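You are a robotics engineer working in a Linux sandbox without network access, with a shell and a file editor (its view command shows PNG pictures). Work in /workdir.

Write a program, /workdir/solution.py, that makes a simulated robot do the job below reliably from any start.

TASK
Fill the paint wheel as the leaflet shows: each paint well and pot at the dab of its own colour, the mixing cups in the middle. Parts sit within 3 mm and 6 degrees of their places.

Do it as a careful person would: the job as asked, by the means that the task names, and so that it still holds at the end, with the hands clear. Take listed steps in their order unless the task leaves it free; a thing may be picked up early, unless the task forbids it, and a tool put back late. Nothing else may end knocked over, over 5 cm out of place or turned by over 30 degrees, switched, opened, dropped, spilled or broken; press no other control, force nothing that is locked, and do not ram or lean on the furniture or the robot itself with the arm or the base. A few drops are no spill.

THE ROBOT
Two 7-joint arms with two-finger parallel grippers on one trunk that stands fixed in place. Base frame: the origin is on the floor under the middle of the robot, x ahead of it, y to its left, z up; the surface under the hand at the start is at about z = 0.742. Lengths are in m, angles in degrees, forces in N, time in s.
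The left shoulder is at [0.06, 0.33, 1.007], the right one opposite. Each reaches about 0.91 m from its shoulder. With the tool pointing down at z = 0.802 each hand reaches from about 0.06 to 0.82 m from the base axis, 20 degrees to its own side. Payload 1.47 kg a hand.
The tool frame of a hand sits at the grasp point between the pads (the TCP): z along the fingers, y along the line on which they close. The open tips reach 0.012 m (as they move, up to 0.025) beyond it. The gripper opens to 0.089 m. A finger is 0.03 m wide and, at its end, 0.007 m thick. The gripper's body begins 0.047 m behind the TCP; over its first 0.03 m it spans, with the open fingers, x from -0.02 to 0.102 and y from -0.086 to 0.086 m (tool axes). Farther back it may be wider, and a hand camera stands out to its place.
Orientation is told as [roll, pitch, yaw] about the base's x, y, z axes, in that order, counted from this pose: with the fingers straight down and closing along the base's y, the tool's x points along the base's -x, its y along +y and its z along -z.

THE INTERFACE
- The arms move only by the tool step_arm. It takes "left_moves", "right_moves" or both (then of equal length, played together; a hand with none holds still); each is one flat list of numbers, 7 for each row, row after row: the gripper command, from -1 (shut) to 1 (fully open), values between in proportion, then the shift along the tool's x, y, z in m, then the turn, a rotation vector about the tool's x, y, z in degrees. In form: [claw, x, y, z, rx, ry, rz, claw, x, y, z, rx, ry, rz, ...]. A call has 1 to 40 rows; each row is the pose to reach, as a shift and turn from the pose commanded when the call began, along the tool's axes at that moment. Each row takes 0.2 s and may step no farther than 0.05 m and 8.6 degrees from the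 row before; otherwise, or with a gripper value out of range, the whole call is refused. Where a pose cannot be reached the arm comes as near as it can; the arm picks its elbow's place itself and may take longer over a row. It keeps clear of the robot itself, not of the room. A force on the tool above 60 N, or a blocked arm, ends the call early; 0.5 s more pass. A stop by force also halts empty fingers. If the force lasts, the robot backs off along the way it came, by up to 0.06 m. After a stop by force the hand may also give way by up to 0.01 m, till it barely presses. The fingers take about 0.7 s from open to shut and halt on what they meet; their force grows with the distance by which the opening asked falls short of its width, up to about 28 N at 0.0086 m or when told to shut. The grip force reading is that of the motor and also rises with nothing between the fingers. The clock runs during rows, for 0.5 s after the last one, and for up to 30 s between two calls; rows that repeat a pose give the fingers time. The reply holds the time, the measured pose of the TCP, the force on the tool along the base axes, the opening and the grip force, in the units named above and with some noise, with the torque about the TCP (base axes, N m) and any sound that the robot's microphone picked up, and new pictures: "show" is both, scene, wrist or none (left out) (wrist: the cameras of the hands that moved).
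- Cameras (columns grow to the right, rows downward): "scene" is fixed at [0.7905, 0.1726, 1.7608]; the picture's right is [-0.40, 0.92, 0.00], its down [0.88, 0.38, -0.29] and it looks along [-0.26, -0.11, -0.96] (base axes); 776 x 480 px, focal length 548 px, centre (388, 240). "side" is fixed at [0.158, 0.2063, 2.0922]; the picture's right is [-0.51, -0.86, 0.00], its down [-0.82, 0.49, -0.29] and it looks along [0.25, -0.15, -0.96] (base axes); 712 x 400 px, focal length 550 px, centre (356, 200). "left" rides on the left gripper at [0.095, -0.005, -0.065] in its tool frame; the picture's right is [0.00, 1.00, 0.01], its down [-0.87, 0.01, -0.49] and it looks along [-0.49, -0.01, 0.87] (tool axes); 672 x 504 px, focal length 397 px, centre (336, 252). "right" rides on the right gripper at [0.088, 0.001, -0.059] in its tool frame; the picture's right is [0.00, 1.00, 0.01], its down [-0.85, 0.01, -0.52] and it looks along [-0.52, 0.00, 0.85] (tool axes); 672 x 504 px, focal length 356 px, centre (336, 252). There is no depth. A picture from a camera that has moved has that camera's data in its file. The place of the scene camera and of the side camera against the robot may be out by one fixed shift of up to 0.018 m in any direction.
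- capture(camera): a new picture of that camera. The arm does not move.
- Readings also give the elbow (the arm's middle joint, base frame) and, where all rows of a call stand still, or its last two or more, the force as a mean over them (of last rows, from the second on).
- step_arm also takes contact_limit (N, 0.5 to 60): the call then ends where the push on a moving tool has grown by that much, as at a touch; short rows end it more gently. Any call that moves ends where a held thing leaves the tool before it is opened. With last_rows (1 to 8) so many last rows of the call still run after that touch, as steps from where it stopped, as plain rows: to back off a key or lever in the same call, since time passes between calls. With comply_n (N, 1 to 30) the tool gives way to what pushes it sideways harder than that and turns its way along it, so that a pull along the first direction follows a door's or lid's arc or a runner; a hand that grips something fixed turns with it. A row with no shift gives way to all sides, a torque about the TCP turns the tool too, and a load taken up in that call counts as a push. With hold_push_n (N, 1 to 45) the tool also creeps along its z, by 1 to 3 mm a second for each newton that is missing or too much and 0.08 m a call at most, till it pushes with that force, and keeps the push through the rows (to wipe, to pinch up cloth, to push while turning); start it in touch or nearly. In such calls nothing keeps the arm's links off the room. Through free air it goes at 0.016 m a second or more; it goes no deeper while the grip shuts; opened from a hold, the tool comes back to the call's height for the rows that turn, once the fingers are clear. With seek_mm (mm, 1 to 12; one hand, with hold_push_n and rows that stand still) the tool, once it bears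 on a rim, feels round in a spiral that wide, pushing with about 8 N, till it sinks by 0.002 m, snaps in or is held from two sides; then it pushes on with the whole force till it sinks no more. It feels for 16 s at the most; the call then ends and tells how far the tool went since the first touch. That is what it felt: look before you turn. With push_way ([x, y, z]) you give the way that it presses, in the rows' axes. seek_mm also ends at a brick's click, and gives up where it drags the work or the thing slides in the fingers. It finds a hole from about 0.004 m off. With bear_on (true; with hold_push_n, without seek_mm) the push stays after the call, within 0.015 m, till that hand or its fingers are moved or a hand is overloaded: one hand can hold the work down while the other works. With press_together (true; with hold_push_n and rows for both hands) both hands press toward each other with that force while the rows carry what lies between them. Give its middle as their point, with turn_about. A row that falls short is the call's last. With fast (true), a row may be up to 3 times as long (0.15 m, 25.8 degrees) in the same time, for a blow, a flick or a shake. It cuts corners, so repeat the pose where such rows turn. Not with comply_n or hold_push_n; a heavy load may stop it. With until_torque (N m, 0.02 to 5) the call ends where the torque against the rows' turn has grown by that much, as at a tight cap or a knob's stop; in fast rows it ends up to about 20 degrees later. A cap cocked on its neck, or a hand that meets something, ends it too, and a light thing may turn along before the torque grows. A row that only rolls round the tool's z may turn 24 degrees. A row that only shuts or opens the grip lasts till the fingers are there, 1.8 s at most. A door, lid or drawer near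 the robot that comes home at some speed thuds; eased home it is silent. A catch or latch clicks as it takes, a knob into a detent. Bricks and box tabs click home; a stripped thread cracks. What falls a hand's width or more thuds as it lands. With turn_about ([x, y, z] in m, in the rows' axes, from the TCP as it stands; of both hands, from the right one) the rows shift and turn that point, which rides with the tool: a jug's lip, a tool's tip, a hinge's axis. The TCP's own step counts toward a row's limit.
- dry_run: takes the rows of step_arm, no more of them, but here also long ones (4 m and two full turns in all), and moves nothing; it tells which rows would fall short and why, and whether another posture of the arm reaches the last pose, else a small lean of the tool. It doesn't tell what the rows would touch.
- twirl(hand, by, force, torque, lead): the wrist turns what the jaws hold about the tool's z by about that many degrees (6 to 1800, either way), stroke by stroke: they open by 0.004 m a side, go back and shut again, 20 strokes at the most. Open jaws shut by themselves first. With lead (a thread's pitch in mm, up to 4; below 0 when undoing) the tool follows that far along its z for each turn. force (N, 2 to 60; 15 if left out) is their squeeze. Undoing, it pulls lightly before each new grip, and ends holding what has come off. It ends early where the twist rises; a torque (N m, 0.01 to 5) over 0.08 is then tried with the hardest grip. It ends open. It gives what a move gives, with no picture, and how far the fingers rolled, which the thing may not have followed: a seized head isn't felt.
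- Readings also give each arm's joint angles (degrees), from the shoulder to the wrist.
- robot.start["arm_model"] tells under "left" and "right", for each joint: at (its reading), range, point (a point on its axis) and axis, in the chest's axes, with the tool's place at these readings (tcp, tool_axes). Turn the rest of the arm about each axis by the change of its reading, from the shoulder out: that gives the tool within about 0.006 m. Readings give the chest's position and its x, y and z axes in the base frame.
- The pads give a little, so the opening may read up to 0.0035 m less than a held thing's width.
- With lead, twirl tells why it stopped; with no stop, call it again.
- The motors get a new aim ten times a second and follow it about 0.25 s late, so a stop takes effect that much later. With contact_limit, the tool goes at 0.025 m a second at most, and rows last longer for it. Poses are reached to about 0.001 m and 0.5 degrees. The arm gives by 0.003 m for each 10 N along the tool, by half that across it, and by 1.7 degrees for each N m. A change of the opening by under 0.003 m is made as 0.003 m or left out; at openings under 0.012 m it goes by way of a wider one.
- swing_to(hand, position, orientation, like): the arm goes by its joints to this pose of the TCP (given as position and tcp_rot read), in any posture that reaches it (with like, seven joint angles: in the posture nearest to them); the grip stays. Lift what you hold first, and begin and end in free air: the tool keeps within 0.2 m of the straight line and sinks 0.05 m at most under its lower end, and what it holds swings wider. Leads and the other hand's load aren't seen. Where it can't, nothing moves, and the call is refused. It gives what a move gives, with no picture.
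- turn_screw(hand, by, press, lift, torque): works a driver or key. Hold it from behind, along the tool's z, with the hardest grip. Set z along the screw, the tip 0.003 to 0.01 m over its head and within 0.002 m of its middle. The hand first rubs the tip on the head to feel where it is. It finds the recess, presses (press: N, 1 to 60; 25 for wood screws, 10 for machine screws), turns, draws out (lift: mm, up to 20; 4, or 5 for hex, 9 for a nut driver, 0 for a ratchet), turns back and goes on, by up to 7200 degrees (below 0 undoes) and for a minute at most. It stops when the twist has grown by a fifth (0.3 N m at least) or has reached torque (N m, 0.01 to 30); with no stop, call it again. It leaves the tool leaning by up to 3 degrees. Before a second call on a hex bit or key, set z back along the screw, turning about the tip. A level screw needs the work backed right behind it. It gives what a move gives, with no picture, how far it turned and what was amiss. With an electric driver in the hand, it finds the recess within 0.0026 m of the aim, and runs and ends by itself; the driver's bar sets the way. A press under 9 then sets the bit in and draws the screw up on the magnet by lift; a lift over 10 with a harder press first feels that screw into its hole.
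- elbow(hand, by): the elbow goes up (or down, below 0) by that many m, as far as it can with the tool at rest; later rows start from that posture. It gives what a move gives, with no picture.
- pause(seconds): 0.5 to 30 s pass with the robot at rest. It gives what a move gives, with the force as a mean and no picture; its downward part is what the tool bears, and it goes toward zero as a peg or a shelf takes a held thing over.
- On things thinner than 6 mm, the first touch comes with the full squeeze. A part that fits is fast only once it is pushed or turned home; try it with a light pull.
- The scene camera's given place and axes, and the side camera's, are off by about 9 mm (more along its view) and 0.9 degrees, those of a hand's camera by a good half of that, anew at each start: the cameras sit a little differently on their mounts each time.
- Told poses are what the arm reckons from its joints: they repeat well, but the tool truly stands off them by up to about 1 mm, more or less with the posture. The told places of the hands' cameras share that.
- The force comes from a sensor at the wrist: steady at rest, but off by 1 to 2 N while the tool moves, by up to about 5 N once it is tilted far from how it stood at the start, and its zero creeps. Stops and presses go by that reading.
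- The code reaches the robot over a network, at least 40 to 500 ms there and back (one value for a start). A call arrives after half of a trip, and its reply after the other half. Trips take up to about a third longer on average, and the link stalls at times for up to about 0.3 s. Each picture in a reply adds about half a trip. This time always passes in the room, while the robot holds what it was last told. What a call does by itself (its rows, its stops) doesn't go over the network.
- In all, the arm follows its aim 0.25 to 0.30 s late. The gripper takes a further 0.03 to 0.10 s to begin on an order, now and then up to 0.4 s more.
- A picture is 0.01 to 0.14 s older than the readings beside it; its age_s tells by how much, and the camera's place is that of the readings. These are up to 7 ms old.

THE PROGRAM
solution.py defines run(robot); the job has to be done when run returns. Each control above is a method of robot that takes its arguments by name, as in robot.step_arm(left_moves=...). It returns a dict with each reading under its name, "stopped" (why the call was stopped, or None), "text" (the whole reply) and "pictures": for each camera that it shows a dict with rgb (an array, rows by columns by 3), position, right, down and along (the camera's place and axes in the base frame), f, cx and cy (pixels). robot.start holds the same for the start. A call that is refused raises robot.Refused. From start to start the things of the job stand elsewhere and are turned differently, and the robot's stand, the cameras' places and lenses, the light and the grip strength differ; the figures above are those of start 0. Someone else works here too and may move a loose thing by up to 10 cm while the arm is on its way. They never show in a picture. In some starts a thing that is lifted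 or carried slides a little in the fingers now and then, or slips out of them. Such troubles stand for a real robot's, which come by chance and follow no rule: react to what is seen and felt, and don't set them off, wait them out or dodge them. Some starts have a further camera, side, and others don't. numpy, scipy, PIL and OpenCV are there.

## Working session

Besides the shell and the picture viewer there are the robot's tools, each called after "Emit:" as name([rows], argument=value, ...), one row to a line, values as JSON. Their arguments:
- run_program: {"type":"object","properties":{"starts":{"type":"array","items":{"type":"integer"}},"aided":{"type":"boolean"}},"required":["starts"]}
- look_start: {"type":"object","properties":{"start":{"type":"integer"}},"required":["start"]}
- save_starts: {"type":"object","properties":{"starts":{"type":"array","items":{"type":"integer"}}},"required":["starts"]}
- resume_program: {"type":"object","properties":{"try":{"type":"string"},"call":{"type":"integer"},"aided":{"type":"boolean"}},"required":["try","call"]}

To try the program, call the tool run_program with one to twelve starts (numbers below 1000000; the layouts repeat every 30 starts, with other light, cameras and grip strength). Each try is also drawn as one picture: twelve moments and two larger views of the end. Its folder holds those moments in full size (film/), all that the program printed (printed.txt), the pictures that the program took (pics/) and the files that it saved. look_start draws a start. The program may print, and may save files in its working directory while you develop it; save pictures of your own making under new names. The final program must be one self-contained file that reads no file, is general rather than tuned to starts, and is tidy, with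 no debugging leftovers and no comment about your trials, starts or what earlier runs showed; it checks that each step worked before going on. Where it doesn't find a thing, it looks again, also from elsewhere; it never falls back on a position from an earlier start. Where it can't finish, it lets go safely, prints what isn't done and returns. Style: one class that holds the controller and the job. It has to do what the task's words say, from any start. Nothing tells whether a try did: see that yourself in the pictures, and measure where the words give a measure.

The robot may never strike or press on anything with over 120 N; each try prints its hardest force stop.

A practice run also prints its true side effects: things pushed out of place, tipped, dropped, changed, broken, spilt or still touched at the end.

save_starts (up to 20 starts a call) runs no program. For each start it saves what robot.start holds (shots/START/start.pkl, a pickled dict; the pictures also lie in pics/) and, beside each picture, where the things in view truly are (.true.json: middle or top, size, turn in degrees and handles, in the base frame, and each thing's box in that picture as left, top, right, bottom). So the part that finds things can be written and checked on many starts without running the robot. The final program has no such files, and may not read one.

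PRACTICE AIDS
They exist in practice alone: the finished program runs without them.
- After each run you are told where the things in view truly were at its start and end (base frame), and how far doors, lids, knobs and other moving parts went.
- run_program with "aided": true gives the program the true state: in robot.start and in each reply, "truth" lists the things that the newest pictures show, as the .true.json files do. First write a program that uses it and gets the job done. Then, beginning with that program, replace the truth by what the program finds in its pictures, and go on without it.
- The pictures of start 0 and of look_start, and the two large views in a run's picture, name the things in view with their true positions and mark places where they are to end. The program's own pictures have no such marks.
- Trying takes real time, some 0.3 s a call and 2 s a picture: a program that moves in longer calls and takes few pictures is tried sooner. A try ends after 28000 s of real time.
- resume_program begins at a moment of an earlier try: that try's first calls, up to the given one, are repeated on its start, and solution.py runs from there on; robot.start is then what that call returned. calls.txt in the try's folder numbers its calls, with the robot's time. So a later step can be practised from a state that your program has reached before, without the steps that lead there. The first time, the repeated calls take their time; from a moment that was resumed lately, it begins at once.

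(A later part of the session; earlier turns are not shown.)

Emit:
run_program(starts=[22,23,24,25,26,27,28,29], aided=true)

```text
start 22: the program ran to its end; ended at 692 s after 406 calls; force stops 0; side effects: none; picture: runs/015_start22/film.png
truly, at the start (base frame, m): paint wheel base middle [0.702, -0.152, 0.745], turned -109.0 degrees; lemon yellow paint well middle [0.761, -0.399, 0.744], turned 113.0 degrees; ochre paint well middle [0.527, -0.311, 0.744], turned 151.0 degrees; orange paint well middle [0.666, 0.104, 0.744], turned 169.0 degrees; scarlet paint well middle [0.737, 0.147, 0.744], turned -89.0 degrees; rose paint well middle [0.79, 0.091, 0.744], turned 82.0 degrees; violet paint well middle [0.592, 0.167, 0.744], turned -9.0 degrees; ultramarine paint well middle [0.7, -0.374, 0.744], turned 18.0 degrees; turquoise paint well middle [0.472, -0.224, 0.744], turned -82.0 degrees; sap green paint well middle [0.763, 0.235, 0.744], turned 53.0 degrees; umber paint well middle [0.437, -0.316, 0.744], turned 178.0 degrees; pale grey paint well middle [0.74, 0.077, 0.744], turned 79.0 degrees; lamp black paint well middle [0.661, 0.209, 0.744], turned 38.0 degrees; sky blue gouache pot middle [0.373, -0.346, 0.746], turned -103.0 degrees; mint green gouache pot middle [0.55, 0.072, 0.746], turned -132.0 degrees; crimson gouache pot middle [0.801, -0.492, 0.746], turned 82.0 degrees
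truly, at the end (base frame, m): paint wheel base middle [0.702, -0.152, 0.745], turned -109.0 degrees; lemon yellow paint well middle [0.785, -0.18, 0.756], turned 162.0 degrees; ochre paint well middle [0.76, -0.218, 0.756], turned 131.0 degrees; orange paint well middle [0.719, -0.238, 0.756], turned 101.0 degrees; scarlet paint well middle [0.674, -0.235, 0.756], turned -109.0 degrees; rose paint well middle [0.636, -0.21, 0.756], turned 42.0 degrees; violet paint well middle [0.616, -0.169, 0.756], turned -168.0 degrees; ultramarine paint well middle [0.619, -0.123, 0.756], turned 161.0 degrees; turquoise paint well middle [0.644, -0.085, 0.756], turned -49.0 degrees; sap green paint well middle [0.685, -0.065, 0.756], turned 101.0 degrees; umber paint well middle [0.73, -0.068, 0.756], turned 71.0 degrees; pale grey paint well middle [0.768, -0.093, 0.756], turned 42.0 degrees; lamp black paint well middle [0.788, -0.135, 0.756], turned 12.0 degrees; sky blue gouache pot middle [0.766, -0.283, 0.758], turned 148.0 degrees; mint green gouache pot middle [0.832, -0.087, 0.758], turned -121.0 degrees; crimson gouache pot middle [0.637, -0.021, 0.758], turned 123.0 degrees
The paint wheel is filled.
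156:stage scarlet; 214:slid3; 236:slid3; 356:seek-6; 529:seek-3; 560:seek-3 cpu 24

start 23: the program ran to its end; ended at 730 s after 444 calls; force stops 0; side effects: none; picture: runs/015_start23/film.png
truly, at the start (base frame, m): paint wheel base middle [0.697, 0.044, 0.759], turned -98.0 degrees; lemon yellow paint well middle [0.877, 0.251, 0.759], turned -84.0 degrees; ochre paint well middle [0.74, 0.224, 0.759], turned 73.0 degrees; orange paint well middle [0.79, 0.387, 0.759], turned -37.0 degrees; scarlet paint well middle [0.576, -0.136, 0.759], turned -57.0 degrees; rose paint well middle [0.742, -0.166, 0.759], turned -81.0 degrees; violet paint well middle [0.701, -0.416, 0.759], turned 138.0 degrees; ultramarine paint well middle [0.646, -0.218, 0.759], turned 74.0 degrees; turquoise paint well middle [0.631, 0.271, 0.759], turned -50.0 degrees; sap green paint well middle [0.4, 0.016, 0.759], turned -12.0 degrees; umber paint well middle [0.553, 0.237, 0.759], turned -122.0 degrees; pale grey paint well middle [0.598, -0.296, 0.759], turned -160.0 degrees; lamp black paint well middle [0.756, 0.295, 0.759], turned 49.0 degrees; sky blue gouache pot middle [0.464, -0.278, 0.761], turned 115.0 degrees; mint green gouache pot middle [0.728, -0.225, 0.761], turned 70.0 degrees; crimson gouache pot middle [0.531, -0.219, 0.761], turned -14.0 degrees
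truly, at the end (base frame, m): paint wheel base middle [0.697, 0.044, 0.759], turned -98.0 degrees; lemon yellow paint well middle [0.788, 0.03, 0.771], turned -8.0 degrees; ochre paint well middle [0.77, -0.014, 0.771], turned -38.0 degrees; orange paint well middle [0.731, -0.042, 0.771], turned -68.0 degrees; scarlet paint well middle [0.684, -0.048, 0.771], turned -98.0 degrees; rose paint well middle [0.64, -0.029, 0.771], turned -128.0 degrees; violet paint well middle [0.61, 0.008, 0.771], turned -158.0 degrees; ultramarine paint well middle [0.605, 0.056, 0.771], turned 172.0 degrees; turquoise paint well middle [0.624, 0.1, 0.771], turned -38.0 degrees; sap green paint well middle [0.662, 0.129, 0.771], turned 112.0 degrees; umber paint well middle [0.71, 0.136, 0.771], turned -98.0 degrees; pale grey paint well middle [0.754, 0.117, 0.771], turned -128.0 degrees; lamp black paint well middle [0.783, 0.078, 0.771], turned 22.0 degrees; sky blue gouache pot middle [0.789, -0.078, 0.773], turned 77.0 degrees; mint green gouache pot middle [0.819, 0.135, 0.773], turned 107.0 degrees; crimson gouache pot middle [0.605, 0.166, 0.773], turned -37.0 degrees
The paint wheel is filled.
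201:notake ochre; 201:search ochre; 227:found z19 t0; 281:stage lemon yellow; 588:stage mint green cpu 30

start 24: the program ran to its end; ended at 772 s after 396 calls; force stops 0; side effects: none; picture: runs/015_start24/film.png
truly, at the start (base frame, m): paint wheel base middle [0.665, -0.152, 0.742], turned -99.0 degrees; lemon yellow paint well middle [0.62, 0.213, 0.741], turned -135.0 degrees; ochre paint well middle [0.603, -0.404, 0.741], turned -78.0 degrees; orange paint well middle [0.505, -0.305, 0.741], turned -176.0 degrees; scarlet paint well middle [0.742, -0.362, 0.741], turned -82.0 degrees; rose paint well middle [0.468, -0.488, 0.741], turned -131.0 degrees; violet paint well middle [0.43, -0.202, 0.741], turned 115.0 degrees; ultramarine paint well middle [0.799, 0.038, 0.741], turned 118.0 degrees; turquoise paint well middle [0.607, 0.136, 0.741], turned -170.0 degrees; sap green paint well middle [0.649, -0.36, 0.741], turned 74.0 degrees; umber paint well middle [0.558, 0.067, 0.741], turned 40.0 degrees; pale grey paint well middle [0.434, 0.069, 0.741], turned -74.0 degrees; lamp black paint well middle [0.582, -0.318, 0.741], turned -149.0 degrees; sky blue gouache pot middle [0.618, -0.531, 0.743], turned 161.0 degrees; mint green gouache pot middle [0.704, -0.424, 0.743], turned 157.0 degrees; crimson gouache pot middle [0.833, 0.167, 0.743], turned -101.0 degrees
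truly, at the end (base frame, m): paint wheel base middle [0.659, -0.157, 0.742], turned -101.0 degrees; lemon yellow paint well middle [0.748, -0.175, 0.753], turned 168.0 degrees; ochre paint well middle [0.728, -0.216, 0.753], turned -41.0 degrees; orange paint well middle [0.688, -0.242, 0.753], turned -71.0 degrees; scarlet paint well middle [0.642, -0.245, 0.753], turned -101.0 degrees; rose paint well middle [0.6, -0.225, 0.753], turned -131.0 degrees; violet paint well middle [0.574, -0.186, 0.753], turned 19.0 degrees; ultramarine paint well middle [0.571, -0.14, 0.753], turned 169.0 degrees; turquoise paint well middle [0.592, -0.097, 0.753], turned 138.0 degrees; sap green paint well middle [0.631, -0.071, 0.753], turned 109.0 degrees; umber paint well middle [0.677, -0.069, 0.753], turned 79.0 degrees; pale grey paint well middle [0.719, -0.089, 0.753], turned -131.0 degrees; lamp black paint well middle [0.746, -0.128, 0.753], turned -161.0 degrees; sky blue gouache pot middle [0.742, -0.281, 0.755], turned -151.0 degrees; mint green gouache pot middle [0.784, -0.074, 0.755], turned -138.0 degrees; crimson gouache pot middle [0.576, -0.033, 0.755], turned -157.0 degrees
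The paint wheel is filled.
227:seek-4; 231:wheelmoved; 335:slid3; 362:notake violet; 362:search violet; 382:found z19 t0; 569:seek-4; 605:seek-3; 673:seek-3 cpu 25

start 25: the program ran to its end; ended at 787 s after 400 calls; force stops 0; side effects: none; picture: runs/015_start25/film.png
truly, at the start (base frame, m): paint wheel base middle [0.666, 0.017, 0.741], turned -80.0 degrees; lemon yellow paint well middle [0.403, -0.082, 0.741], turned -59.0 degrees; ochre paint well middle [0.533, -0.379, 0.741], turned -75.0 degrees; orange paint well middle [0.67, -0.328, 0.741], turned -119.0 degrees; scarlet paint well middle [0.416, 0.055, 0.741], turned -86.0 degrees; rose paint well middle [0.69, 0.322, 0.741], turned 144.0 degrees; violet paint well middle [0.7, -0.181, 0.741], turned -146.0 degrees; ultramarine paint well middle [0.767, 0.253, 0.741], turned 14.0 degrees; turquoise paint well middle [0.468, 0.295, 0.741], turned -67.0 degrees; sap green paint well middle [0.807, -0.213, 0.741], turned -63.0 degrees; umber paint well middle [0.78, -0.297, 0.741], turned 176.0 degrees; pale grey paint well middle [0.65, 0.224, 0.741], turned -32.0 degrees; lamp black paint well middle [0.595, -0.301, 0.741], turned 84.0 degrees; sky blue gouache pot middle [0.471, 0.026, 0.742], turned 130.0 degrees; mint green gouache pot middle [0.507, 0.202, 0.742], turned -175.0 degrees; crimson gouache pot middle [0.591, -0.18, 0.742], turned 105.0 degrees
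truly, at the end (base frame, m): paint wheel base middle [0.663, 0.011, 0.741], turned -80.0 degrees; lemon yellow paint well middle [0.752, 0.026, 0.753], turned -170.0 degrees; ochre paint well middle [0.748, -0.021, 0.753], turned -20.0 degrees; orange paint well middle [0.721, -0.06, 0.753], turned -50.0 degrees; scarlet paint well middle [0.678, -0.079, 0.753], turned -81.0 degrees; rose paint well middle [0.631, -0.075, 0.753], turned 70.0 degrees; violet paint well middle [0.592, -0.048, 0.753], turned -140.0 degrees; ultramarine paint well middle [0.572, -0.004, 0.753], turned 10.0 degrees; turquoise paint well middle [0.577, 0.043, 0.753], turned -20.0 degrees; sap green paint well middle [0.604, 0.081, 0.753], turned -50.0 degrees; umber paint well middle [0.647, 0.101, 0.753], turned -80.0 degrees; pale grey paint well middle [0.695, 0.096, 0.753], turned -110.0 degrees; lamp black paint well middle [0.733, 0.069, 0.753], turned 39.0 degrees; sky blue gouache pot middle [0.786, -0.077, 0.755], turned 65.0 degrees; mint green gouache pot middle [0.75, 0.134, 0.755], turned -135.0 degrees; crimson gouache pot middle [0.54, 0.099, 0.755], turned 130.0 degrees
The paint wheel is filled.
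186:seek-4; 190:wheelmoved; 264:moved lemon yellow; 620:seek-4 cpu 23

start 26: the program ran to its end; ended at 687 s after 421 calls; force stops 0; side effects: none; picture: runs/015_start26/film.png
truly, at the start (base frame, m): paint wheel base middle [0.678, -0.036, 0.742], turned -93.0 degrees; lemon yellow paint well middle [0.708, 0.183, 0.741], turned 4.0 degrees; ochre paint well middle [0.576, -0.293, 0.741], turned 160.0 degrees; orange paint well middle [0.66, 0.276, 0.741], turned 99.0 degrees; scarlet paint well middle [0.563, 0.227, 0.741], turned -133.0 degrees; rose paint well middle [0.523, 0.131, 0.741], turned 120.0 degrees; violet paint well middle [0.452, -0.406, 0.741], turned -37.0 degrees; ultramarine paint well middle [0.524, -0.451, 0.741], turned 93.0 degrees; turquoise paint well middle [0.454, -0.292, 0.741], turned -80.0 degrees; sap green paint well middle [0.774, 0.322, 0.741], turned -156.0 degrees; umber paint well middle [0.666, -0.268, 0.741], turned 47.0 degrees; pale grey paint well middle [0.638, 0.198, 0.741], turned 91.0 degrees; lamp black paint well middle [0.8, 0.162, 0.741], turned -134.0 degrees; sky blue gouache pot middle [0.634, -0.228, 0.743], turned -79.0 degrees; mint green gouache pot middle [0.735, -0.21, 0.743], turned -114.0 degrees; crimson gouache pot middle [0.783, -0.378, 0.743], turned -82.0 degrees
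truly, at the end (base frame, m): paint wheel base middle [0.677, -0.035, 0.742], turned -93.0 degrees; lemon yellow paint well middle [0.763, -0.039, 0.753], turned -3.0 degrees; ochre paint well middle [0.748, -0.082, 0.753], turned 147.0 degrees; orange paint well middle [0.715, -0.111, 0.753], turned 117.0 degrees; scarlet paint well middle [0.673, -0.12, 0.753], turned 87.0 degrees; rose paint well middle [0.63, -0.107, 0.753], turned 58.0 degrees; violet paint well middle [0.6, -0.074, 0.753], turned -153.0 degrees; ultramarine paint well middle [0.591, -0.031, 0.753], turned 178.0 degrees; turquoise paint well middle [0.605, 0.012, 0.753], turned -33.0 degrees; sap green paint well middle [0.723, 0.254, 0.747], turned -110.0 degrees; umber paint well middle [0.681, 0.051, 0.753], turned 87.0 degrees; pale grey paint well middle [0.723, 0.037, 0.753], turned 57.0 degrees; lamp black paint well middle [0.753, 0.004, 0.753], turned -153.0 degrees; sky blue gouache pot middle [0.772, -0.14, 0.754], turned -52.0 degrees; mint green gouache pot middle [0.782, 0.06, 0.754], turned -128.0 degrees; crimson gouache pot middle [0.581, 0.07, 0.754], turned -39.0 degrees
Not done: sap green well.
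419:SLIP; 419:NOTSEATED; 419:search sap green; 438:notfound; 454:notfound; 484:found z15 t91; 484:noplan sap green; 560:seek-4; 580:nowheel; 681:noplan sap green; 682:noplan sap green cpu 35

start 27: the program ran to its end; ended at 703 s after 406 calls; force stops 0; side effects: none; picture: runs/015_start27/film.png
truly, at the start (base frame, m): paint wheel base middle [0.674, -0.049, 0.741], turned -76.0 degrees; lemon yellow paint well middle [0.7, 0.162, 0.741], turned 110.0 degrees; ochre paint well middle [0.622, 0.17, 0.741], turned -40.0 degrees; orange paint well middle [0.681, -0.241, 0.741], turned -158.0 degrees; scarlet paint well middle [0.512, 0.331, 0.741], turned 128.0 degrees; rose paint well middle [0.594, 0.225, 0.741], turned -45.0 degrees; violet paint well middle [0.689, 0.294, 0.741], turned -140.0 degrees; ultramarine paint well middle [0.661, -0.318, 0.741], turned -152.0 degrees; turquoise paint well middle [0.599, -0.324, 0.741], turned -39.0 degrees; sap green paint well middle [0.673, -0.394, 0.741], turned -2.0 degrees; umber paint well middle [0.587, -0.407, 0.741], turned 116.0 degrees; pale grey paint well middle [0.616, -0.272, 0.741], turned 141.0 degrees; lamp black paint well middle [0.774, 0.151, 0.741], turned -150.0 degrees; sky blue gouache pot middle [0.75, -0.376, 0.742], turned -103.0 degrees; mint green gouache pot middle [0.818, -0.28, 0.742], turned 54.0 degrees; crimson gouache pot middle [0.744, -0.22, 0.742], turned 18.0 degrees
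truly, at the end (base frame, m): paint wheel base middle [0.674, -0.049, 0.741], turned -76.0 degrees; lemon yellow paint well middle [0.759, -0.028, 0.753], turned -166.0 degrees; ochre paint well middle [0.758, -0.074, 0.753], turned -16.0 degrees; orange paint well middle [0.734, -0.113, 0.753], turned -47.0 degrees; scarlet paint well middle [0.695, -0.135, 0.753], turned -77.0 degrees; rose paint well middle [0.648, -0.134, 0.753], turned -106.0 degrees; violet paint well middle [0.61, -0.11, 0.753], turned -137.0 degrees; ultramarine paint well middle [0.588, -0.07, 0.753], turned 14.0 degrees; turquoise paint well middle [0.589, -0.025, 0.753], turned -16.0 degrees; sap green paint well middle [0.613, 0.015, 0.753], turned -46.0 degrees; umber paint well middle [0.653, 0.037, 0.753], turned 103.0 degrees; pale grey paint well middle [0.698, 0.035, 0.753], turned 73.0 degrees; lamp black paint well middle [0.738, 0.012, 0.753], turned -136.0 degrees; sky blue gouache pot middle [0.798, -0.125, 0.754], turned -75.0 degrees; mint green gouache pot middle [0.749, 0.075, 0.754], turned 98.0 degrees; crimson gouache pot middle [0.549, 0.026, 0.754], turned 33.0 degrees
The paint wheel is filled.
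178:seek-3; 271:seek-4; 478:seek-4; 510:seek-4; 557:seek-4 cpu 22

start 28: the program ran to its end; ended at 746 s after 422 calls; force stops 0; side effects: none; picture: runs/015_start28/film.png
truly, at the start (base frame, m): paint wheel base middle [0.616, -0.002, 0.75], turned -90.0 degrees; lemon yellow paint well middle [0.525, -0.257, 0.75], turned -38.0 degrees; ochre paint well middle [0.609, -0.205, 0.75], turned 136.0 degrees; orange paint well middle [0.644, 0.287, 0.75], turned 180.0 degrees; scarlet paint well middle [0.667, -0.165, 0.75], turned -68.0 degrees; rose paint well middle [0.385, 0.231, 0.75], turned 118.0 degrees; violet paint well middle [0.666, 0.369, 0.75], turned 92.0 degrees; ultramarine paint well middle [0.54, -0.341, 0.75], turned 169.0 degrees; turquoise paint well middle [0.384, -0.344, 0.75], turned 161.0 degrees; sap green paint well middle [0.764, 0.285, 0.75], turned -163.0 degrees; umber paint well middle [0.692, -0.261, 0.75], turned -24.0 degrees; pale grey paint well middle [0.846, 0.333, 0.75], turned -34.0 degrees; lamp black paint well middle [0.652, 0.162, 0.75], turned -115.0 degrees; sky blue gouache pot middle [0.442, -0.144, 0.751], turned 106.0 degrees; mint green gouache pot middle [0.753, 0.201, 0.751], turned 173.0 degrees; crimson gouache pot middle [0.517, 0.293, 0.751], turned -10.0 degrees
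truly, at the end (base frame, m): paint wheel base middle [0.61, -0.006, 0.75], turned -89.0 degrees; lemon yellow paint well middle [0.694, -0.004, 0.761], turned 1.0 degrees; ochre paint well middle [0.683, -0.046, 0.761], turned 151.0 degrees; orange paint well middle [0.653, -0.077, 0.761], turned 121.0 degrees; scarlet paint well middle [0.612, -0.089, 0.761], turned -89.0 degrees; rose paint well middle [0.57, -0.079, 0.761], turned 61.0 degrees; violet paint well middle [0.539, -0.049, 0.761], turned 31.0 degrees; ultramarine paint well middle [0.527, -0.007, 0.761], turned -179.0 degrees; turquoise paint well middle [0.538, 0.035, 0.761], turned 151.0 degrees; sap green paint well middle [0.568, 0.066, 0.761], turned -59.0 degrees; umber paint well middle [0.609, 0.078, 0.761], turned -89.0 degrees; pale grey paint well middle [0.651, 0.067, 0.761], turned 61.0 degrees; lamp black paint well middle [0.682, 0.037, 0.761], turned -149.0 degrees; sky blue gouache pot middle [0.71, -0.101, 0.762], turned 107.0 degrees; mint green gouache pot middle [0.706, 0.093, 0.762], turned 174.0 degrees; crimson gouache pot middle [0.511, 0.09, 0.762], turned -39.0 degrees
The paint wheel is filled.
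309:seek-3; 313:wheelmoved; 335:slid5; 358:SLIP; 358:NOTSEATED; 358:search rose; 375:found z17 t0; 414:notake lamp black; 414:search lamp black; 433:found z18 t0; 574:seek-3; 602:seek-3; 631:seek-3 cpu 30

start 29: the program ran to its end; ended at 676 s after 424 calls; force stops 0; side effects: none; picture: runs/015_start29/film.png
truly, at the start (base frame, m): paint wheel base middle [0.692, -0.077, 0.744], turned -100.0 degrees; lemon yellow paint well middle [0.63, -0.52, 0.744], turned 120.0 degrees; ochre paint well middle [0.674, 0.177, 0.744], turned -177.0 degrees; orange paint well middle [0.508, 0.328, 0.744], turned -130.0 degrees; scarlet paint well middle [0.615, -0.316, 0.744], turned 142.0 degrees; rose paint well middle [0.754, 0.246, 0.744], turned 61.0 degrees; violet paint well middle [0.682, -0.259, 0.744], turned 147.0 degrees; ultramarine paint well middle [0.589, -0.426, 0.744], turned -66.0 degrees; turquoise paint well middle [0.447, -0.18, 0.744], turned -133.0 degrees; sap green paint well middle [0.822, 0.29, 0.744], turned 44.0 degrees; umber paint well middle [0.854, 0.089, 0.744], turned 45.0 degrees; pale grey paint well middle [0.768, 0.173, 0.744], turned 37.0 degrees; lamp black paint well middle [0.487, -0.285, 0.744], turned -139.0 degrees; sky blue gouache pot middle [0.61, -0.26, 0.745], turned -171.0 degrees; mint green gouache pot middle [0.756, -0.328, 0.745], turned -131.0 degrees; crimson gouache pot middle [0.476, 0.255, 0.745], turned 71.0 degrees
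truly, at the end (base frame, m): paint wheel base middle [0.689, -0.076, 0.744], turned -99.0 degrees; lemon yellow paint well middle [0.779, -0.09, 0.756], turned 171.0 degrees; ochre paint well middle [0.76, -0.133, 0.756], turned 141.0 degrees; orange paint well middle [0.722, -0.161, 0.756], turned 111.0 degrees; scarlet paint well middle [0.675, -0.165, 0.756], turned 81.0 degrees; rose paint well middle [0.632, -0.147, 0.756], turned 52.0 degrees; violet paint well middle [0.605, -0.109, 0.756], turned -159.0 degrees; ultramarine paint well middle [0.6, -0.062, 0.756], turned -9.0 degrees; turquoise paint well middle [0.619, -0.02, 0.756], turned -39.0 degrees; sap green paint well middle [0.657, 0.008, 0.756], turned 111.0 degrees; umber paint well middle [0.704, 0.013, 0.756], turned 81.0 degrees; pale grey paint well middle [0.747, -0.006, 0.756], turned 51.0 degrees; lamp black paint well middle [0.774, -0.044, 0.756], turned -159.0 degrees; sky blue gouache pot middle [0.778, -0.197, 0.757], turned -135.0 degrees; mint green gouache pot middle [0.81, 0.012, 0.757], turned -79.0 degrees; crimson gouache pot middle [0.601, 0.045, 0.757], turned 61.0 degrees
The paint wheel is filled.
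169:stage orange; 199:notake orange; 199:search orange; 218:found z19 t1; 540:seek-3; 564:slid2; 626:slid5 cpu 30
```

```bash
cd /workdir && ls && wc -l src/*.py && cat src/00_head.py src/10_vision.py
```

```text
dev
pics
runs
shots
solution.py
src
src_v1
start0
view
  203 src/00_head.py
  238 src/10_vision.py
  176 src/20_parts.py
  134 src/30_room.py
  114 src/40_arm.py
  181 src/50_motion.py
   78 src/60_grips.py
  327 src/70_job.py
 1451 total
"""Fills the paint wheel in the leaflet's order: paint wells, gouache pots, mixing cups.

Lengths are in metres and angles in degrees. The pose of a hand is the array
[x, y, z, lean along x, lean along y, heading]: the lean tips the fingers away
from straight down, the heading points to the camera's side of the hand. The
pose of a thing is a pair (middle of its top, rotation matrix).
"""
from contextlib import suppress
from types import SimpleNamespace as Record

import cv2
import numpy as np
from scipy import ndimage
from scipy.optimize import least_squares, linear_sum_assignment
from scipy.sparse.csgraph import dijkstra
from scipy.spatial.distance import cdist
from scipy.spatial.transform import Rotation

# The kit at its nominal size; its actual scale is measured.
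HALF = {"well": (0.020, 0.015), "pot": (0.017, 0.017), "cup": (0.022, 0.022)}
HEIGHT = {"well": 0.018, "pot": 0.021, "cup": 0.024}
RIM = {"well": 0.0013, "pot": 0.002, "cup": 0.0032}
# A part's edges as seen from its side: the insets of the rim's far and near edge and of the foot, the rim's rise.
EDGES = {"well": (0.0001, 0.0014, 0.0002, 0), "pot": (0.0005, 0.0022, 0.0004, 0), "cup": (0.0013, 0.0016, 0.0006, 0.001)}
WELL_DIAGONAL, CORNER_TURN = 0.048, 54.5
PLATE_HALF, PLATE_HEIGHT, WALL_HEIGHT = 0.135, 0.012, 0.007
CREST, CHAMFER_FOOT, WALL_WIDTH, PLAY = 0.0063, 0.0052, 0.0028, 0.0004
WELL_CIRCLE, DAB_CIRCLE, POT_CIRCLE, CUP_CIRCLE = 0.090, 0.1255, 0.1485, 0.031
LEAFLET_WIDTH, LEAFLET_LENGTH, LEAFLET_SLOPE = 0.42, 0.297, 62.0

# Each paint: its kind of part, the bearing of its dab on the wheel, its colour against white.
PAINTS = {
    "scarlet": ("well", 0, (0.95, 0.25, 0.23)),
    "orange": ("well", 30, (1.10, 0.53, 0.23)),
    "ochre": ("well", 60, (0.93, 0.68, 0.28)),
    "lemon yellow": ("well", 90, (1.10, 1.02, 0.28)),
    "lamp black": ("well", 120, (0.24, 0.24, 0.25)),
    "pale grey": ("well", 150, (0.68, 0.71, 0.74)),
    "umber": ("well", 180, (0.52, 0.33, 0.26)),
    "sap green": ("well", 210, (0.38, 0.65, 0.26)),
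    "turquoise": ("well", 240, (0.23, 0.73, 0.79)),
    "ultramarine": ("well", 270, (0.27, 0.35, 0.87)),
    "violet": ("well", 300, (0.53, 0.32, 0.71)),
    "rose": ("well", 330, (1.06, 0.55, 0.77)),
    "sky blue": ("pot", 45, (0.46, 0.74, 0.96)),
    "mint green": ("pot", 135, (0.51, 0.87, 0.68)),
    "crimson": ("pot", 225, (0.54, 0.20, 0.25)),
    "sand": ("pot", 315, (0.93, 0.82, 0.62)),
}
CUP_COLOUR = (0.52, 0.52, 0.52)
LEAFLET_STEPS = (
    ("scarlet", "orange", "ochre", "lemon yellow"),
    ("turquoise", "ultramarine", "violet", "rose"),
    ("lamp black", "pale grey", "umber", "sap green"),
    ("sand", "crimson", "mint green", "sky blue"),
    ("mixing",),
)

# The space over the table in which things are sought.
SPACE_LOW, SPACE_HIGH, CELL, TALLEST = np.array([0.24, -0.72]), np.array([1.04, 0.72]), 0.008, 0.26

# The robot.
HANDS = {"left": 1, "right": -1}
USUAL_TABLE, NEAREST_WALL = 0.742, 0.475
UPPER_ARM, FOREARM, FOREARM_BEND, WRIST_OFFSET, HAND_LENGTH = 0.2977, 0.3512, 12.75, 0.076, 0.247
FULL_OPENING, FINGER_HALF_WIDTH, FINGER_THICKNESS = 0.089, 0.015, 0.007
HOVER, SURVEY_HEIGHT = 0.065, 0.3
ROW = np.array([0.04, 0.04, 0.04, 6.8, 6.8, 6.8])
# Balls (x, y, z, radius; tool axes) that hold the hand. The first one holds the fingers.
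HAND_BALLS = np.array([
    (0, 0, 0.005, 0.042), (0, 0.055, -0.047, 0.028), (0, -0.055, -0.047, 0.028),
    (0, 0.022, -0.078, 0.038), (0, -0.022, -0.078, 0.038), (0, 0.012, -0.125, 0.042),
    (0, -0.012, -0.125, 0.042), (0, 0, -0.172, 0.05), (0, 0, -0.215, 0.044),
    (0, 0, -0.258, 0.044), (-0.04, 0, -0.1, 0.03), (0.058, 0, -0.105, 0.02),
])
# Ways to grip: the lean about the jaws' axis, the shift along the part, the share of its free height.
GRIP_WAYS = np.array([(lean, shift, depth) for lean in (-14, -7, 0, 7, 14, 21, 28, 35, 40, 44, 48, 52)
                      for shift in (-0.009, -0.004, 0, 0.004) for depth in (0.83, 0.6)])
SQUEEZE, REGRIP_COST = 0.008, 2.0
UP = np.array([0.0, 0.0, 1.0])
LIFT = np.array([0.0, 0.0, 1.0, 0.0, 0.0, 0.0])
# Poses (x, y, lean along x, heading) from which the left hand surveys its side; the right one mirrors them.
SURVEY = ((0.50, 0.14, 0, -165), (0.60, 0.16, 10, -90), (0.74, 0.28, 30, 0), (0.62, 0.22, 10, 80), (0.50, 0.30, 22, 0))


class PaintWheelJob:
    """The controller of both arms, what is known about the table, and the job itself."""

    def __init__(self, robot):
        self.robot = robot
        self.reading = robot.start
        self.chest = np.array(robot.start["chest position"], float)
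        self.arm_model = robot.start["arm_model"]
        self.shoulder = {hand: self.chest + self.arm_model[hand]["point"][0] for hand in HANDS}
        self.jaws = {hand: FULL_OPENING for hand in HANDS}
        self.fixed_cameras = [name for name in robot.start["pictures"] if name not in HANDS]
        self.mount = {name: np.zeros(6) for name in robot.start["pictures"]}
        self.cast = {name: np.ones(3) for name in robot.start["pictures"]}
        self.camera_in_hand = {hand: self.camera_line(hand) for hand in HANDS}
        self.random = np.random.default_rng(0)
        self.table, self.scale = USUAL_TABLE, 1.0
        self.wheel = self.leaflet = self.front = self.tall = None
        self.walls = [(self.toward(side), NEAREST_WALL) for side in (90, 270)]
        self.seats = [self.new_seat(name, kind, bearing) for name, (kind, bearing, _) in PAINTS.items()]
        self.seats += [self.new_seat("mixing", "cup", bearing) for bearing in (90, 210, 330)]
        self.parts = [Record(name=seat.name, kind=seat.kind, pose=None, seat=None, lost_at=None) for seat in self.seats]

    # ------------------------------------------------------------------ geometry

    @staticmethod
    def turn(vector):
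        return Rotation.from_rotvec(vector, degrees=True).as_matrix()

    @staticmethod
    def unit(vectors):
        return vectors / (np.linalg.norm(vectors, axis=-1, keepdims=True) + 1e-12)

    @staticmethod
    def toward(bearing):
        """Level unit vectors with these bearings."""
        angle = np.radians(bearing)
        return np.stack([np.cos(angle), np.sin(angle), np.zeros_like(angle)], -1)

    @staticmethod
    def bearing(vectors):
        return np.degrees(np.arctan2(vectors[..., 1], vectors[..., 0]))

    @staticmethod
    def wrap(angle, period=360.0):
        return (angle + period / 2) % period - period / 2

    @staticmethod
    def tilt(rotation):
        return np.degrees(np.arccos(np.clip(rotation[..., 2, 2], -1, 1)))

    def levelling(self, rotation):
        """The shortest turn that stands a thing with these axes upright."""
        return self.turn(self.unit(np.cross(rotation[:, 2], UP)) * self.tilt(rotation))

    @staticmethod
    def combinations(*axes):
        """One row for each combination of the values on the axes."""
        return np.stack(np.meshgrid(*axes, indexing="ij"), -1).reshape(-1, len(axes)).astype(float)

    def new_seat(self, name, kind, bearing):
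        circle = {"well": WELL_CIRCLE, "pot": POT_CIRCLE, "cup": CUP_CIRCLE}[kind]
        way = self.toward(bearing)
        return Record(name=name, kind=kind, bearing=bearing, middle=circle * way,
                      dab=(DAB_CIRCLE if kind == "well" else circle) * way)

    def on_wheel(self, points):
        """Base-frame places of points given in the wheel's nominal frame."""
        return self.wheel[0] + self.scale * points @ self.wheel[1].T

    def seated_pose(self, seat):
        top = self.on_wheel(seat.middle + HEIGHT[seat.kind] * UP)
        return top, self.wheel[1] @ self.turn(seat.bearing * UP)

    def outline(self, kind, count=24, spread=0.78):
        """Points round a part of nominal size, with their outward normals."""
        length, width = HALF[kind]
        if kind != "well":
            normals = self.toward(np.arange(count) * 360 / count)
            return length * normals, normals
        normals = np.repeat(self.toward(np.arange(4) * 90.0), count // 4, 0)
        along = np.tile(np.linspace(-spread, spread, count // 4), 4)[:, None]
        return (normals + along * np.cross(UP, normals)) * (length, width, 0), normals

    def rim_model(self, kind):
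        """The bright rim of a part: points on its inner and outer edge, and its tangents."""
        points, normals = self.outline(kind, 40)
        return np.stack([(points - RIM[kind] * normals) * self.scale, points * self.scale,
                         np.cross(UP, normals)])

    def edge_model(self, kind, pose, eye):
        """A part's silhouette from the eye, and the near inner edge of its rim, in the form of rim_model."""
        points, normals = self.outline(kind, 40)
        far, near, foot, rise = EDGES[kind]
        eye = (eye - pose[0]) @ pose[1] / self.scale
        facing, tangents = ((eye - points) * normals).sum(1) > 0, np.cross(UP, normals)
        pieces = [(points - far * normals + rise * UP, facing != (eye[2] > 0)),
                  (points - foot * normals - HEIGHT[kind] * UP, facing != (eye[2] < -HEIGHT[kind])),
                  (points - near * normals + rise * UP, (normals @ self.unit(eye) > -0.2) & (eye[2] > 0))]
        return np.concatenate([np.stack([spots * self.scale] * 2 + [tangents])[:, shown] for spots, shown in pieces], 1)

    def wall_model(self, scale):
        """The bright tops of the seats' walls, in the form of rim_model."""
        pieces = []
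        for seat in self.seats:
            rotation = self.turn(seat.bearing * UP)
            points, normals = (item @ rotation.T for item in self.outline(seat.kind, 20, 0.6))
            inner = seat.middle + points + PLAY * normals
            outer = inner + WALL_WIDTH * normals
            pieces.append(np.stack([(inner + CHAMFER_FOOT * UP) * scale, (outer + CREST * UP) * scale,
                                    np.cross(UP, normals)]))
        return np.concatenate(pieces, 1)

    def hull(self, kind, pose, grow=0.0):
        """Points whose convex hull is the body of a part."""
        points, normals = self.outline(kind, 16, 1.0)
        top = points * self.scale + grow * normals
        return pose[0] + np.vstack([top, top - HEIGHT[kind] * self.scale * UP]) @ pose[1].T

    # ------------------------------------------------------------------ pictures

    def new_view(self, camera, picture):
        """A picture with its camera's geometry and a mask of what the robot doesn't hide."""
        axes = np.stack([picture["right"], picture["down"], picture["along"]], 1)
        rgb = np.asarray(picture["rgb"], np.float32)
        view = Record(camera=camera, rgb=rgb, focal=float(picture["f"]),
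                      centre=np.array([picture["cx"], picture["cy"]]) - 0.5,
                      told=(np.array(picture["position"], float), Rotation.from_matrix(axes).as_matrix()),
                      pale=np.log((rgb / self.cast[camera]).min(2).astype(np.float32) + 60),
                      clear=np.zeros(rgb.shape[:2], np.float32))
        self.set_mount(view, self.mount[camera])
        view.clear[2:-2, 2:-2] = 1
        for hand in HANDS:
            if hand == camera:
                for finger in self.finger_boxes(hand):
                    self.blot(view, view.clear, finger)
            else:
                ball = self.unit(self.combinations(*[(-1, -0.4, 0.4, 1)] * 3))
                for middle, radius in zip(*self.present_balls(hand)):
                    self.blot(view, view.clear, middle + (radius + 0.012) * ball)
        return view

    def set_mount(self, view, error):
        """Corrects the told place of a view's camera by a shift and a turn in its own axes."""
        view.place = view.told[0] + view.told[1] @ error[:3]
        view.axes = view.told[1] @ self.turn(error[3:])

    def look(self, camera):
        return self.new_view(camera, self.robot.capture(camera=camera)["pictures"][camera])

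    @staticmethod
    def project(view, points):
        local = (points - view.place) @ view.axes
        return local[..., :2] / np.maximum(local[..., 2:], 1e-3) * view.focal + view.centre

    @staticmethod
    def sample(image, pixels):
        """The image's values at these pixels; zero outside it."""
        flat = np.clip(pixels.reshape(-1, 2), -9, 9999).astype(np.float32)
        sheet = np.pad(flat, ((0, 2048 - len(flat) % 2048), (0, 0))).reshape(-1, 2048, 2)
        values = cv2.remap(image, sheet, None, cv2.INTER_LINEAR)
        return values.reshape(-1, *image.shape[2:])[:len(flat)].reshape(pixels.shape[:-1] + image.shape[2:])

    def sees(self, view, points):
        return self.sample(view.clear, self.project(view, points)) > 0.99

    def blot(self, view, mask, points):
        """Clears the mask where the convex body round the points appears."""
        points = points[(points - view.place) @ view.axes[:, 2] > 0.02]
        if len(points) > 2:
            cv2.fillConvexPoly(mask, cv2.convexHull(self.project(view, points).round().astype(np.int32)), 0)

    def sheet(self, low, high, height, step):
        """A level grid of points; its rows follow x and its columns y."""
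        xs, ys = np.arange(low[0], high[0], step), np.arange(low[1], high[1], step)
        return self.combinations(xs, ys, [height]).reshape(len(xs), len(ys), 3)

    @staticmethod
    def shifted_mean(layers, offsets, border):
        """The mean of the layers, each read at its own offset; a border is cut off all round."""
        shape = np.array(layers[0].shape) - 2 * border
        total = np.zeros(shape, layers[0].dtype)
        for layer, corner in zip(layers, np.round(offsets).astype(int) + border):
            total += layer[tuple(map(slice, corner, corner + shape))]
        return total / np.float32(len(layers))

    def find_ridges(self, view, model, pose, reach, clear):
        """Seeks each piece of a bright ridge near where the pose puts it; one without width is an edge."""
        inner, outer, tangent = model @ pose[1].T
        middle = pose[0] + (inner + outer) / 2
        pixels = self.project(view, middle)
        along = self.project(view, middle + 0.0012 * tangent) - pixels
        across = self.unit(along[:, ::-1] * (-1, 1))
        span = self.project(view, pose[0] + outer) - self.project(view, pose[0] + inner)
        half = np.maximum(abs((span * across).sum(1)) / 2, 0.9)
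        sight = view.place - middle
        zoom = view.focal / np.maximum(-sight @ view.axes[:, 2], 0.04)
        slope = (sight * np.cross(tangent, pose[1][:, 2])).sum(1) / np.maximum(sight @ pose[1][:, 2], 1e-6)
        shifts = np.linspace(-1, 1, 41) * np.maximum(reach * zoom, 1.8)[:, None]
        probes = half[:, None] * (-1, -1, 1, 1) + (-0.9, 0.9, -0.9, 0.9)
        spots = pixels[:, None, None] + (shifts[:, :, None] + probes[:, None])[..., None] * across[:, None, None]
        level = np.mean([self.sample(view.pale, spots + k * along[:, None, None]) for k in (-1, 0, 1)], 0)
        rise, fall = level[..., 1] - level[..., 0], level[..., 2] - level[..., 3]
        strength = np.where(span.any(1)[:, None], rise + fall + np.minimum(rise, fall), abs(rise - fall))
        strength = ndimage.gaussian_filter1d(strength, 1.0, axis=1)
        best, index = strength.argmax(1), np.arange(len(middle))
        shown = (self.sample(clear, spots[:, 14:27:6]).min((1, 2)) > 0.99) & ((abs(slope) < 2.2) | ~span.any(1))
        found = shown & (best > 0) & (best < 40) & (strength[index, best] > 0.05)
        return Record(points=((model[0] + model[1]) / 2)[found], across=across[found], zoom=zoom[found],
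                      pixels=(pixels + shifts[index, best, None] * across)[found], shown=int(shown.sum()))

    def misfit(self, view, ridges, pose, stretch=1.0):
        """How many pixels each ridge piece lies beside its place under the pose."""
        pixels = self.project(view, pose[0] + stretch * ridges.points @ pose[1].T)
        return ((pixels - ridges.pixels) * ridges.across).sum(1)

    def fit(self, views, model, pose, slack, reaches=(0.003, 0.0015, 0.0008), masks=None):
        """Fits a ridge model's pose to views; slack tells how far it may shift and turn."""
        masks = masks or [view.clear for view in views]
        slack, change = np.asarray(slack, float), np.zeros(6)

        def moved(by):
            return pose[0] + by[:3] * slack[:3], self.turn(by[3:] * slack[3:]) @ pose[1]

        def errors(by):
            return np.concatenate([self.misfit(view, each, moved(by)) for view, each in zip(views, ridges)])

        for reach in reaches:
            ridges = [self.find_ridges(view, model, moved(change), reach, mask)
                      for view, mask in zip(views, masks)]
            zoom = np.concatenate([each.zoom for each in ridges])
            error = errors(change)
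            slopes = np.stack([errors(change + 0.01 * axis) - error for axis in np.eye(6)], 1) / 0.01
            step = np.zeros(6)
            for width in (1.0, 0.5, 0.25, 0.2, 0.2):
                spread = np.maximum(width * reach * zoom, 0.5)
                weighted = slopes.T / (1 + ((error + slopes @ step) / spread) ** 2) ** 2
                step = -np.linalg.solve(weighted @ slopes + np.eye(6), weighted @ error + change)
            change = change + step
        agreeing = int((abs(errors(change)) < np.maximum(0.0003 * zoom, 0.6)).sum())
        shown = sum(each.shown for each in ridges)
        return Record(pose=moved(change), agreeing=agreeing, quality=agreeing / max(shown, 1),
                      shown=shown / len(views) / model.shape[1])

    # ------------------------------------------------------------------ the wheel

    @staticmethod
    def chroma(rgb):
        logs = np.log(np.asarray(rgb, np.float32) + 0.08)
        return logs - logs.mean(-1, keepdims=True)

    def match_dabs(self, view, middle, reach, yaws, scales):
        """Finds the wheel roughly, by the pattern of its coloured dabs."""
        step, border = 0.003, 58
        extent = reach + border * step
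        grid = self.sheet(middle[:2] - extent, middle[:2] + extent, self.table + PLATE_HEIGHT, step)
        pixels = self.project(view, grid)
        chroma = self.chroma(view.rgb / 200)
        chroma -= np.median(chroma[::8, ::8], (0, 1))
        chroma = self.sample(chroma * view.clear[..., None], pixels)
        strength = np.linalg.norm(chroma, axis=2)
        layers, dabs = [], []
        for seat in self.seats:
            hue = self.chroma(PAINTS[seat.name][2]) if seat.name in PAINTS else np.zeros(3)
            if np.linalg.norm(hue) > 0.2:
                alike = np.clip((chroma @ self.unit(hue) / (strength + 1e-6) - 0.75) / 0.2, 0, 1)
                layers.append(cv2.GaussianBlur(alike * np.clip(strength / 0.2 - 0.4, 0, 1), (0, 0), 1.2))
                dabs.append(seat.dab)
        best = Record(score=-1.0)
        for yaw, scale in self.combinations(yaws, scales):
            rotation = self.turn(yaw * UP)
            score = self.shifted_mean(layers, (np.array(dabs) @ rotation.T)[:, :2] * scale / step, border)
            row, column = np.unravel_index(score.argmax(), score.shape)
            if score[row, column] > best.score:
                best = Record(score=score[row, column], scale=scale,
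                              pose=(grid[row + border, column + border], rotation))
        return best

    def spot_wheel(self, views):
        """Takes the wheel's rough pose from the view that shows it best; tells whether one does."""
        best = max((self.match_dabs(view, np.array([0.62, 0.0]), np.array([0.25, 0.35]),
                                    np.arange(0, 360, 4), self.scale * np.array([0.94, 1.0, 1.06]))
                    for view in views), key=lambda match: match.score)
        if best.score > 0.3:
            self.wheel = best.pose
        return best.score > 0.3

    def sight_wheel(self, view):
        """The walls' ridges in a view whose camera isn't calibrated yet, or None."""
        yaw = self.bearing(self.wheel[1][:, 0])
        match = self.match_dabs(view, self.wheel[0], 0.06, yaw + np.arange(-6, 6.1, 1.5),
                                np.arange(0.86, 1.15, 0.02))
        model = self.wall_model(match.scale)
        fit = self.fit([view], model, match.pose, (0.004, 0.004, 0.004, 0.7, 0.7, 2),
                       (0.005, 0.004, 0.003, 0.0015, 0.001))
        if fit.quality < 0.45 or fit.agreeing < 60:
            return None
        ridges = self.find_ridges(view, model, fit.pose, 0.0008, view.clear)
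        plate = self.toward(np.arange(15, 360, 30.0)) * 0.123 * match.scale @ fit.pose[1].T + fit.pose[0]
        white = self.sample(view.rgb, self.project(view, plate[self.sees(view, plate)]))
        return Record(view=view, ridges=ridges, scale=match.scale, pose=fit.pose, white=white)

    def calibrate(self, sightings):
        """Solves for the wheel's pose and scale and for how each camera sits on its mount."""
        cameras = sorted({each.view.camera for each in sightings})
        slack = np.array([[0.004] * 3 + [0.45] * 3 if name in HANDS else [0.012] * 3 + [0.8] * 3
                          for name in cameras])
        place, rotation = sightings[-1].pose

        def unpack(x):
            return ((place + x[:3] * 0.001, self.turn(x[3] * UP) @ self.turn(self.bearing(rotation[:, 0]) * UP)),
                    sightings[-1].scale + x[4] * 0.01, x[5:5 + slack.size].reshape(-1, 6) * slack,
                    x[5 + slack.size:].reshape(-1, 3) * 0.0004)

        def errors(x, spread):
            pose, scale, mounts, drifts = unpack(x)
            terms = [x[5:]]
            for each, drift in zip(sightings, drifts):
                self.set_mount(each.view, mounts[cameras.index(each.view.camera)])
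                error = self.misfit(each.view, each.ridges, (pose[0] + drift, pose[1]), scale / each.scale)
                terms.append(0.7 * error / (1 + (error / spread) ** 2) ** 0.35)
            return np.concatenate(terms)

        x = np.zeros(5 + slack.size + 3 * len(sightings))
        for spread in (50.0, 0.5):
            x = least_squares(errors, x, args=(spread,), method="lm", max_nfev=12 * len(x)).x
        self.wheel, self.scale, mounts, _ = unpack(x)
        self.table = self.wheel[0][2] - PLATE_HEIGHT * self.scale
        for name, mount in zip(cameras, mounts):
            white = np.vstack([each.white for each in sightings if each.view.camera == name]) + 1
            self.mount[name] = mount
            self.cast[name] = np.median(white / white.mean(1, keepdims=True), 0)

    def wheel_model(self, parts):
        """The ridges of the empty seats' walls and of these parts' rims, in the wheel's frame."""
        empty = np.repeat([all(part.seat is not seat for part in parts) for seat in self.seats], 20)
        pieces = [self.wall_model(self.scale)[:, empty]]
        for part in parts:
            rim = self.rim_model(part.kind)[:, ::2] @ part.pose[1].T
            rim[:2] += part.pose[0] - self.wheel[0]
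            pieces.append(rim @ self.wheel[1])
        return np.concatenate(pieces, 1)

    def align_camera(self, view):
        """Corrects how a fixed camera sits, so that it shows the wheel and the parts where they are."""
        pose = self.match_dabs(view, self.wheel[0], 0.07, self.bearing(self.wheel[1][:, 0]) + np.arange(-3, 3.1),
                               self.scale * np.array([0.98, 1.0, 1.02])).pose
        for reach in (0.25, 1.0):
            near = [part for part in self.located() if np.linalg.norm(part.pose[0] - self.wheel[0]) < reach]
            pose = self.fit([view], self.wheel_model(near), pose, (0.006, 0.006, 0.012, 0.8, 0.8, 1),
                            (0.006, 0.005, 0.003, 0.002)).pose
        back = self.wheel[1] @ pose[1].T
        place = self.wheel[0] + back @ (view.place - pose[0])
        turn = Rotation.from_matrix(view.told[1].T @ back @ view.axes).as_rotvec(degrees=True)
        self.mount[view.camera] = np.r_[(place - view.told[0]) @ view.told[1], turn]
        self.set_mount(view, self.mount[view.camera])
```

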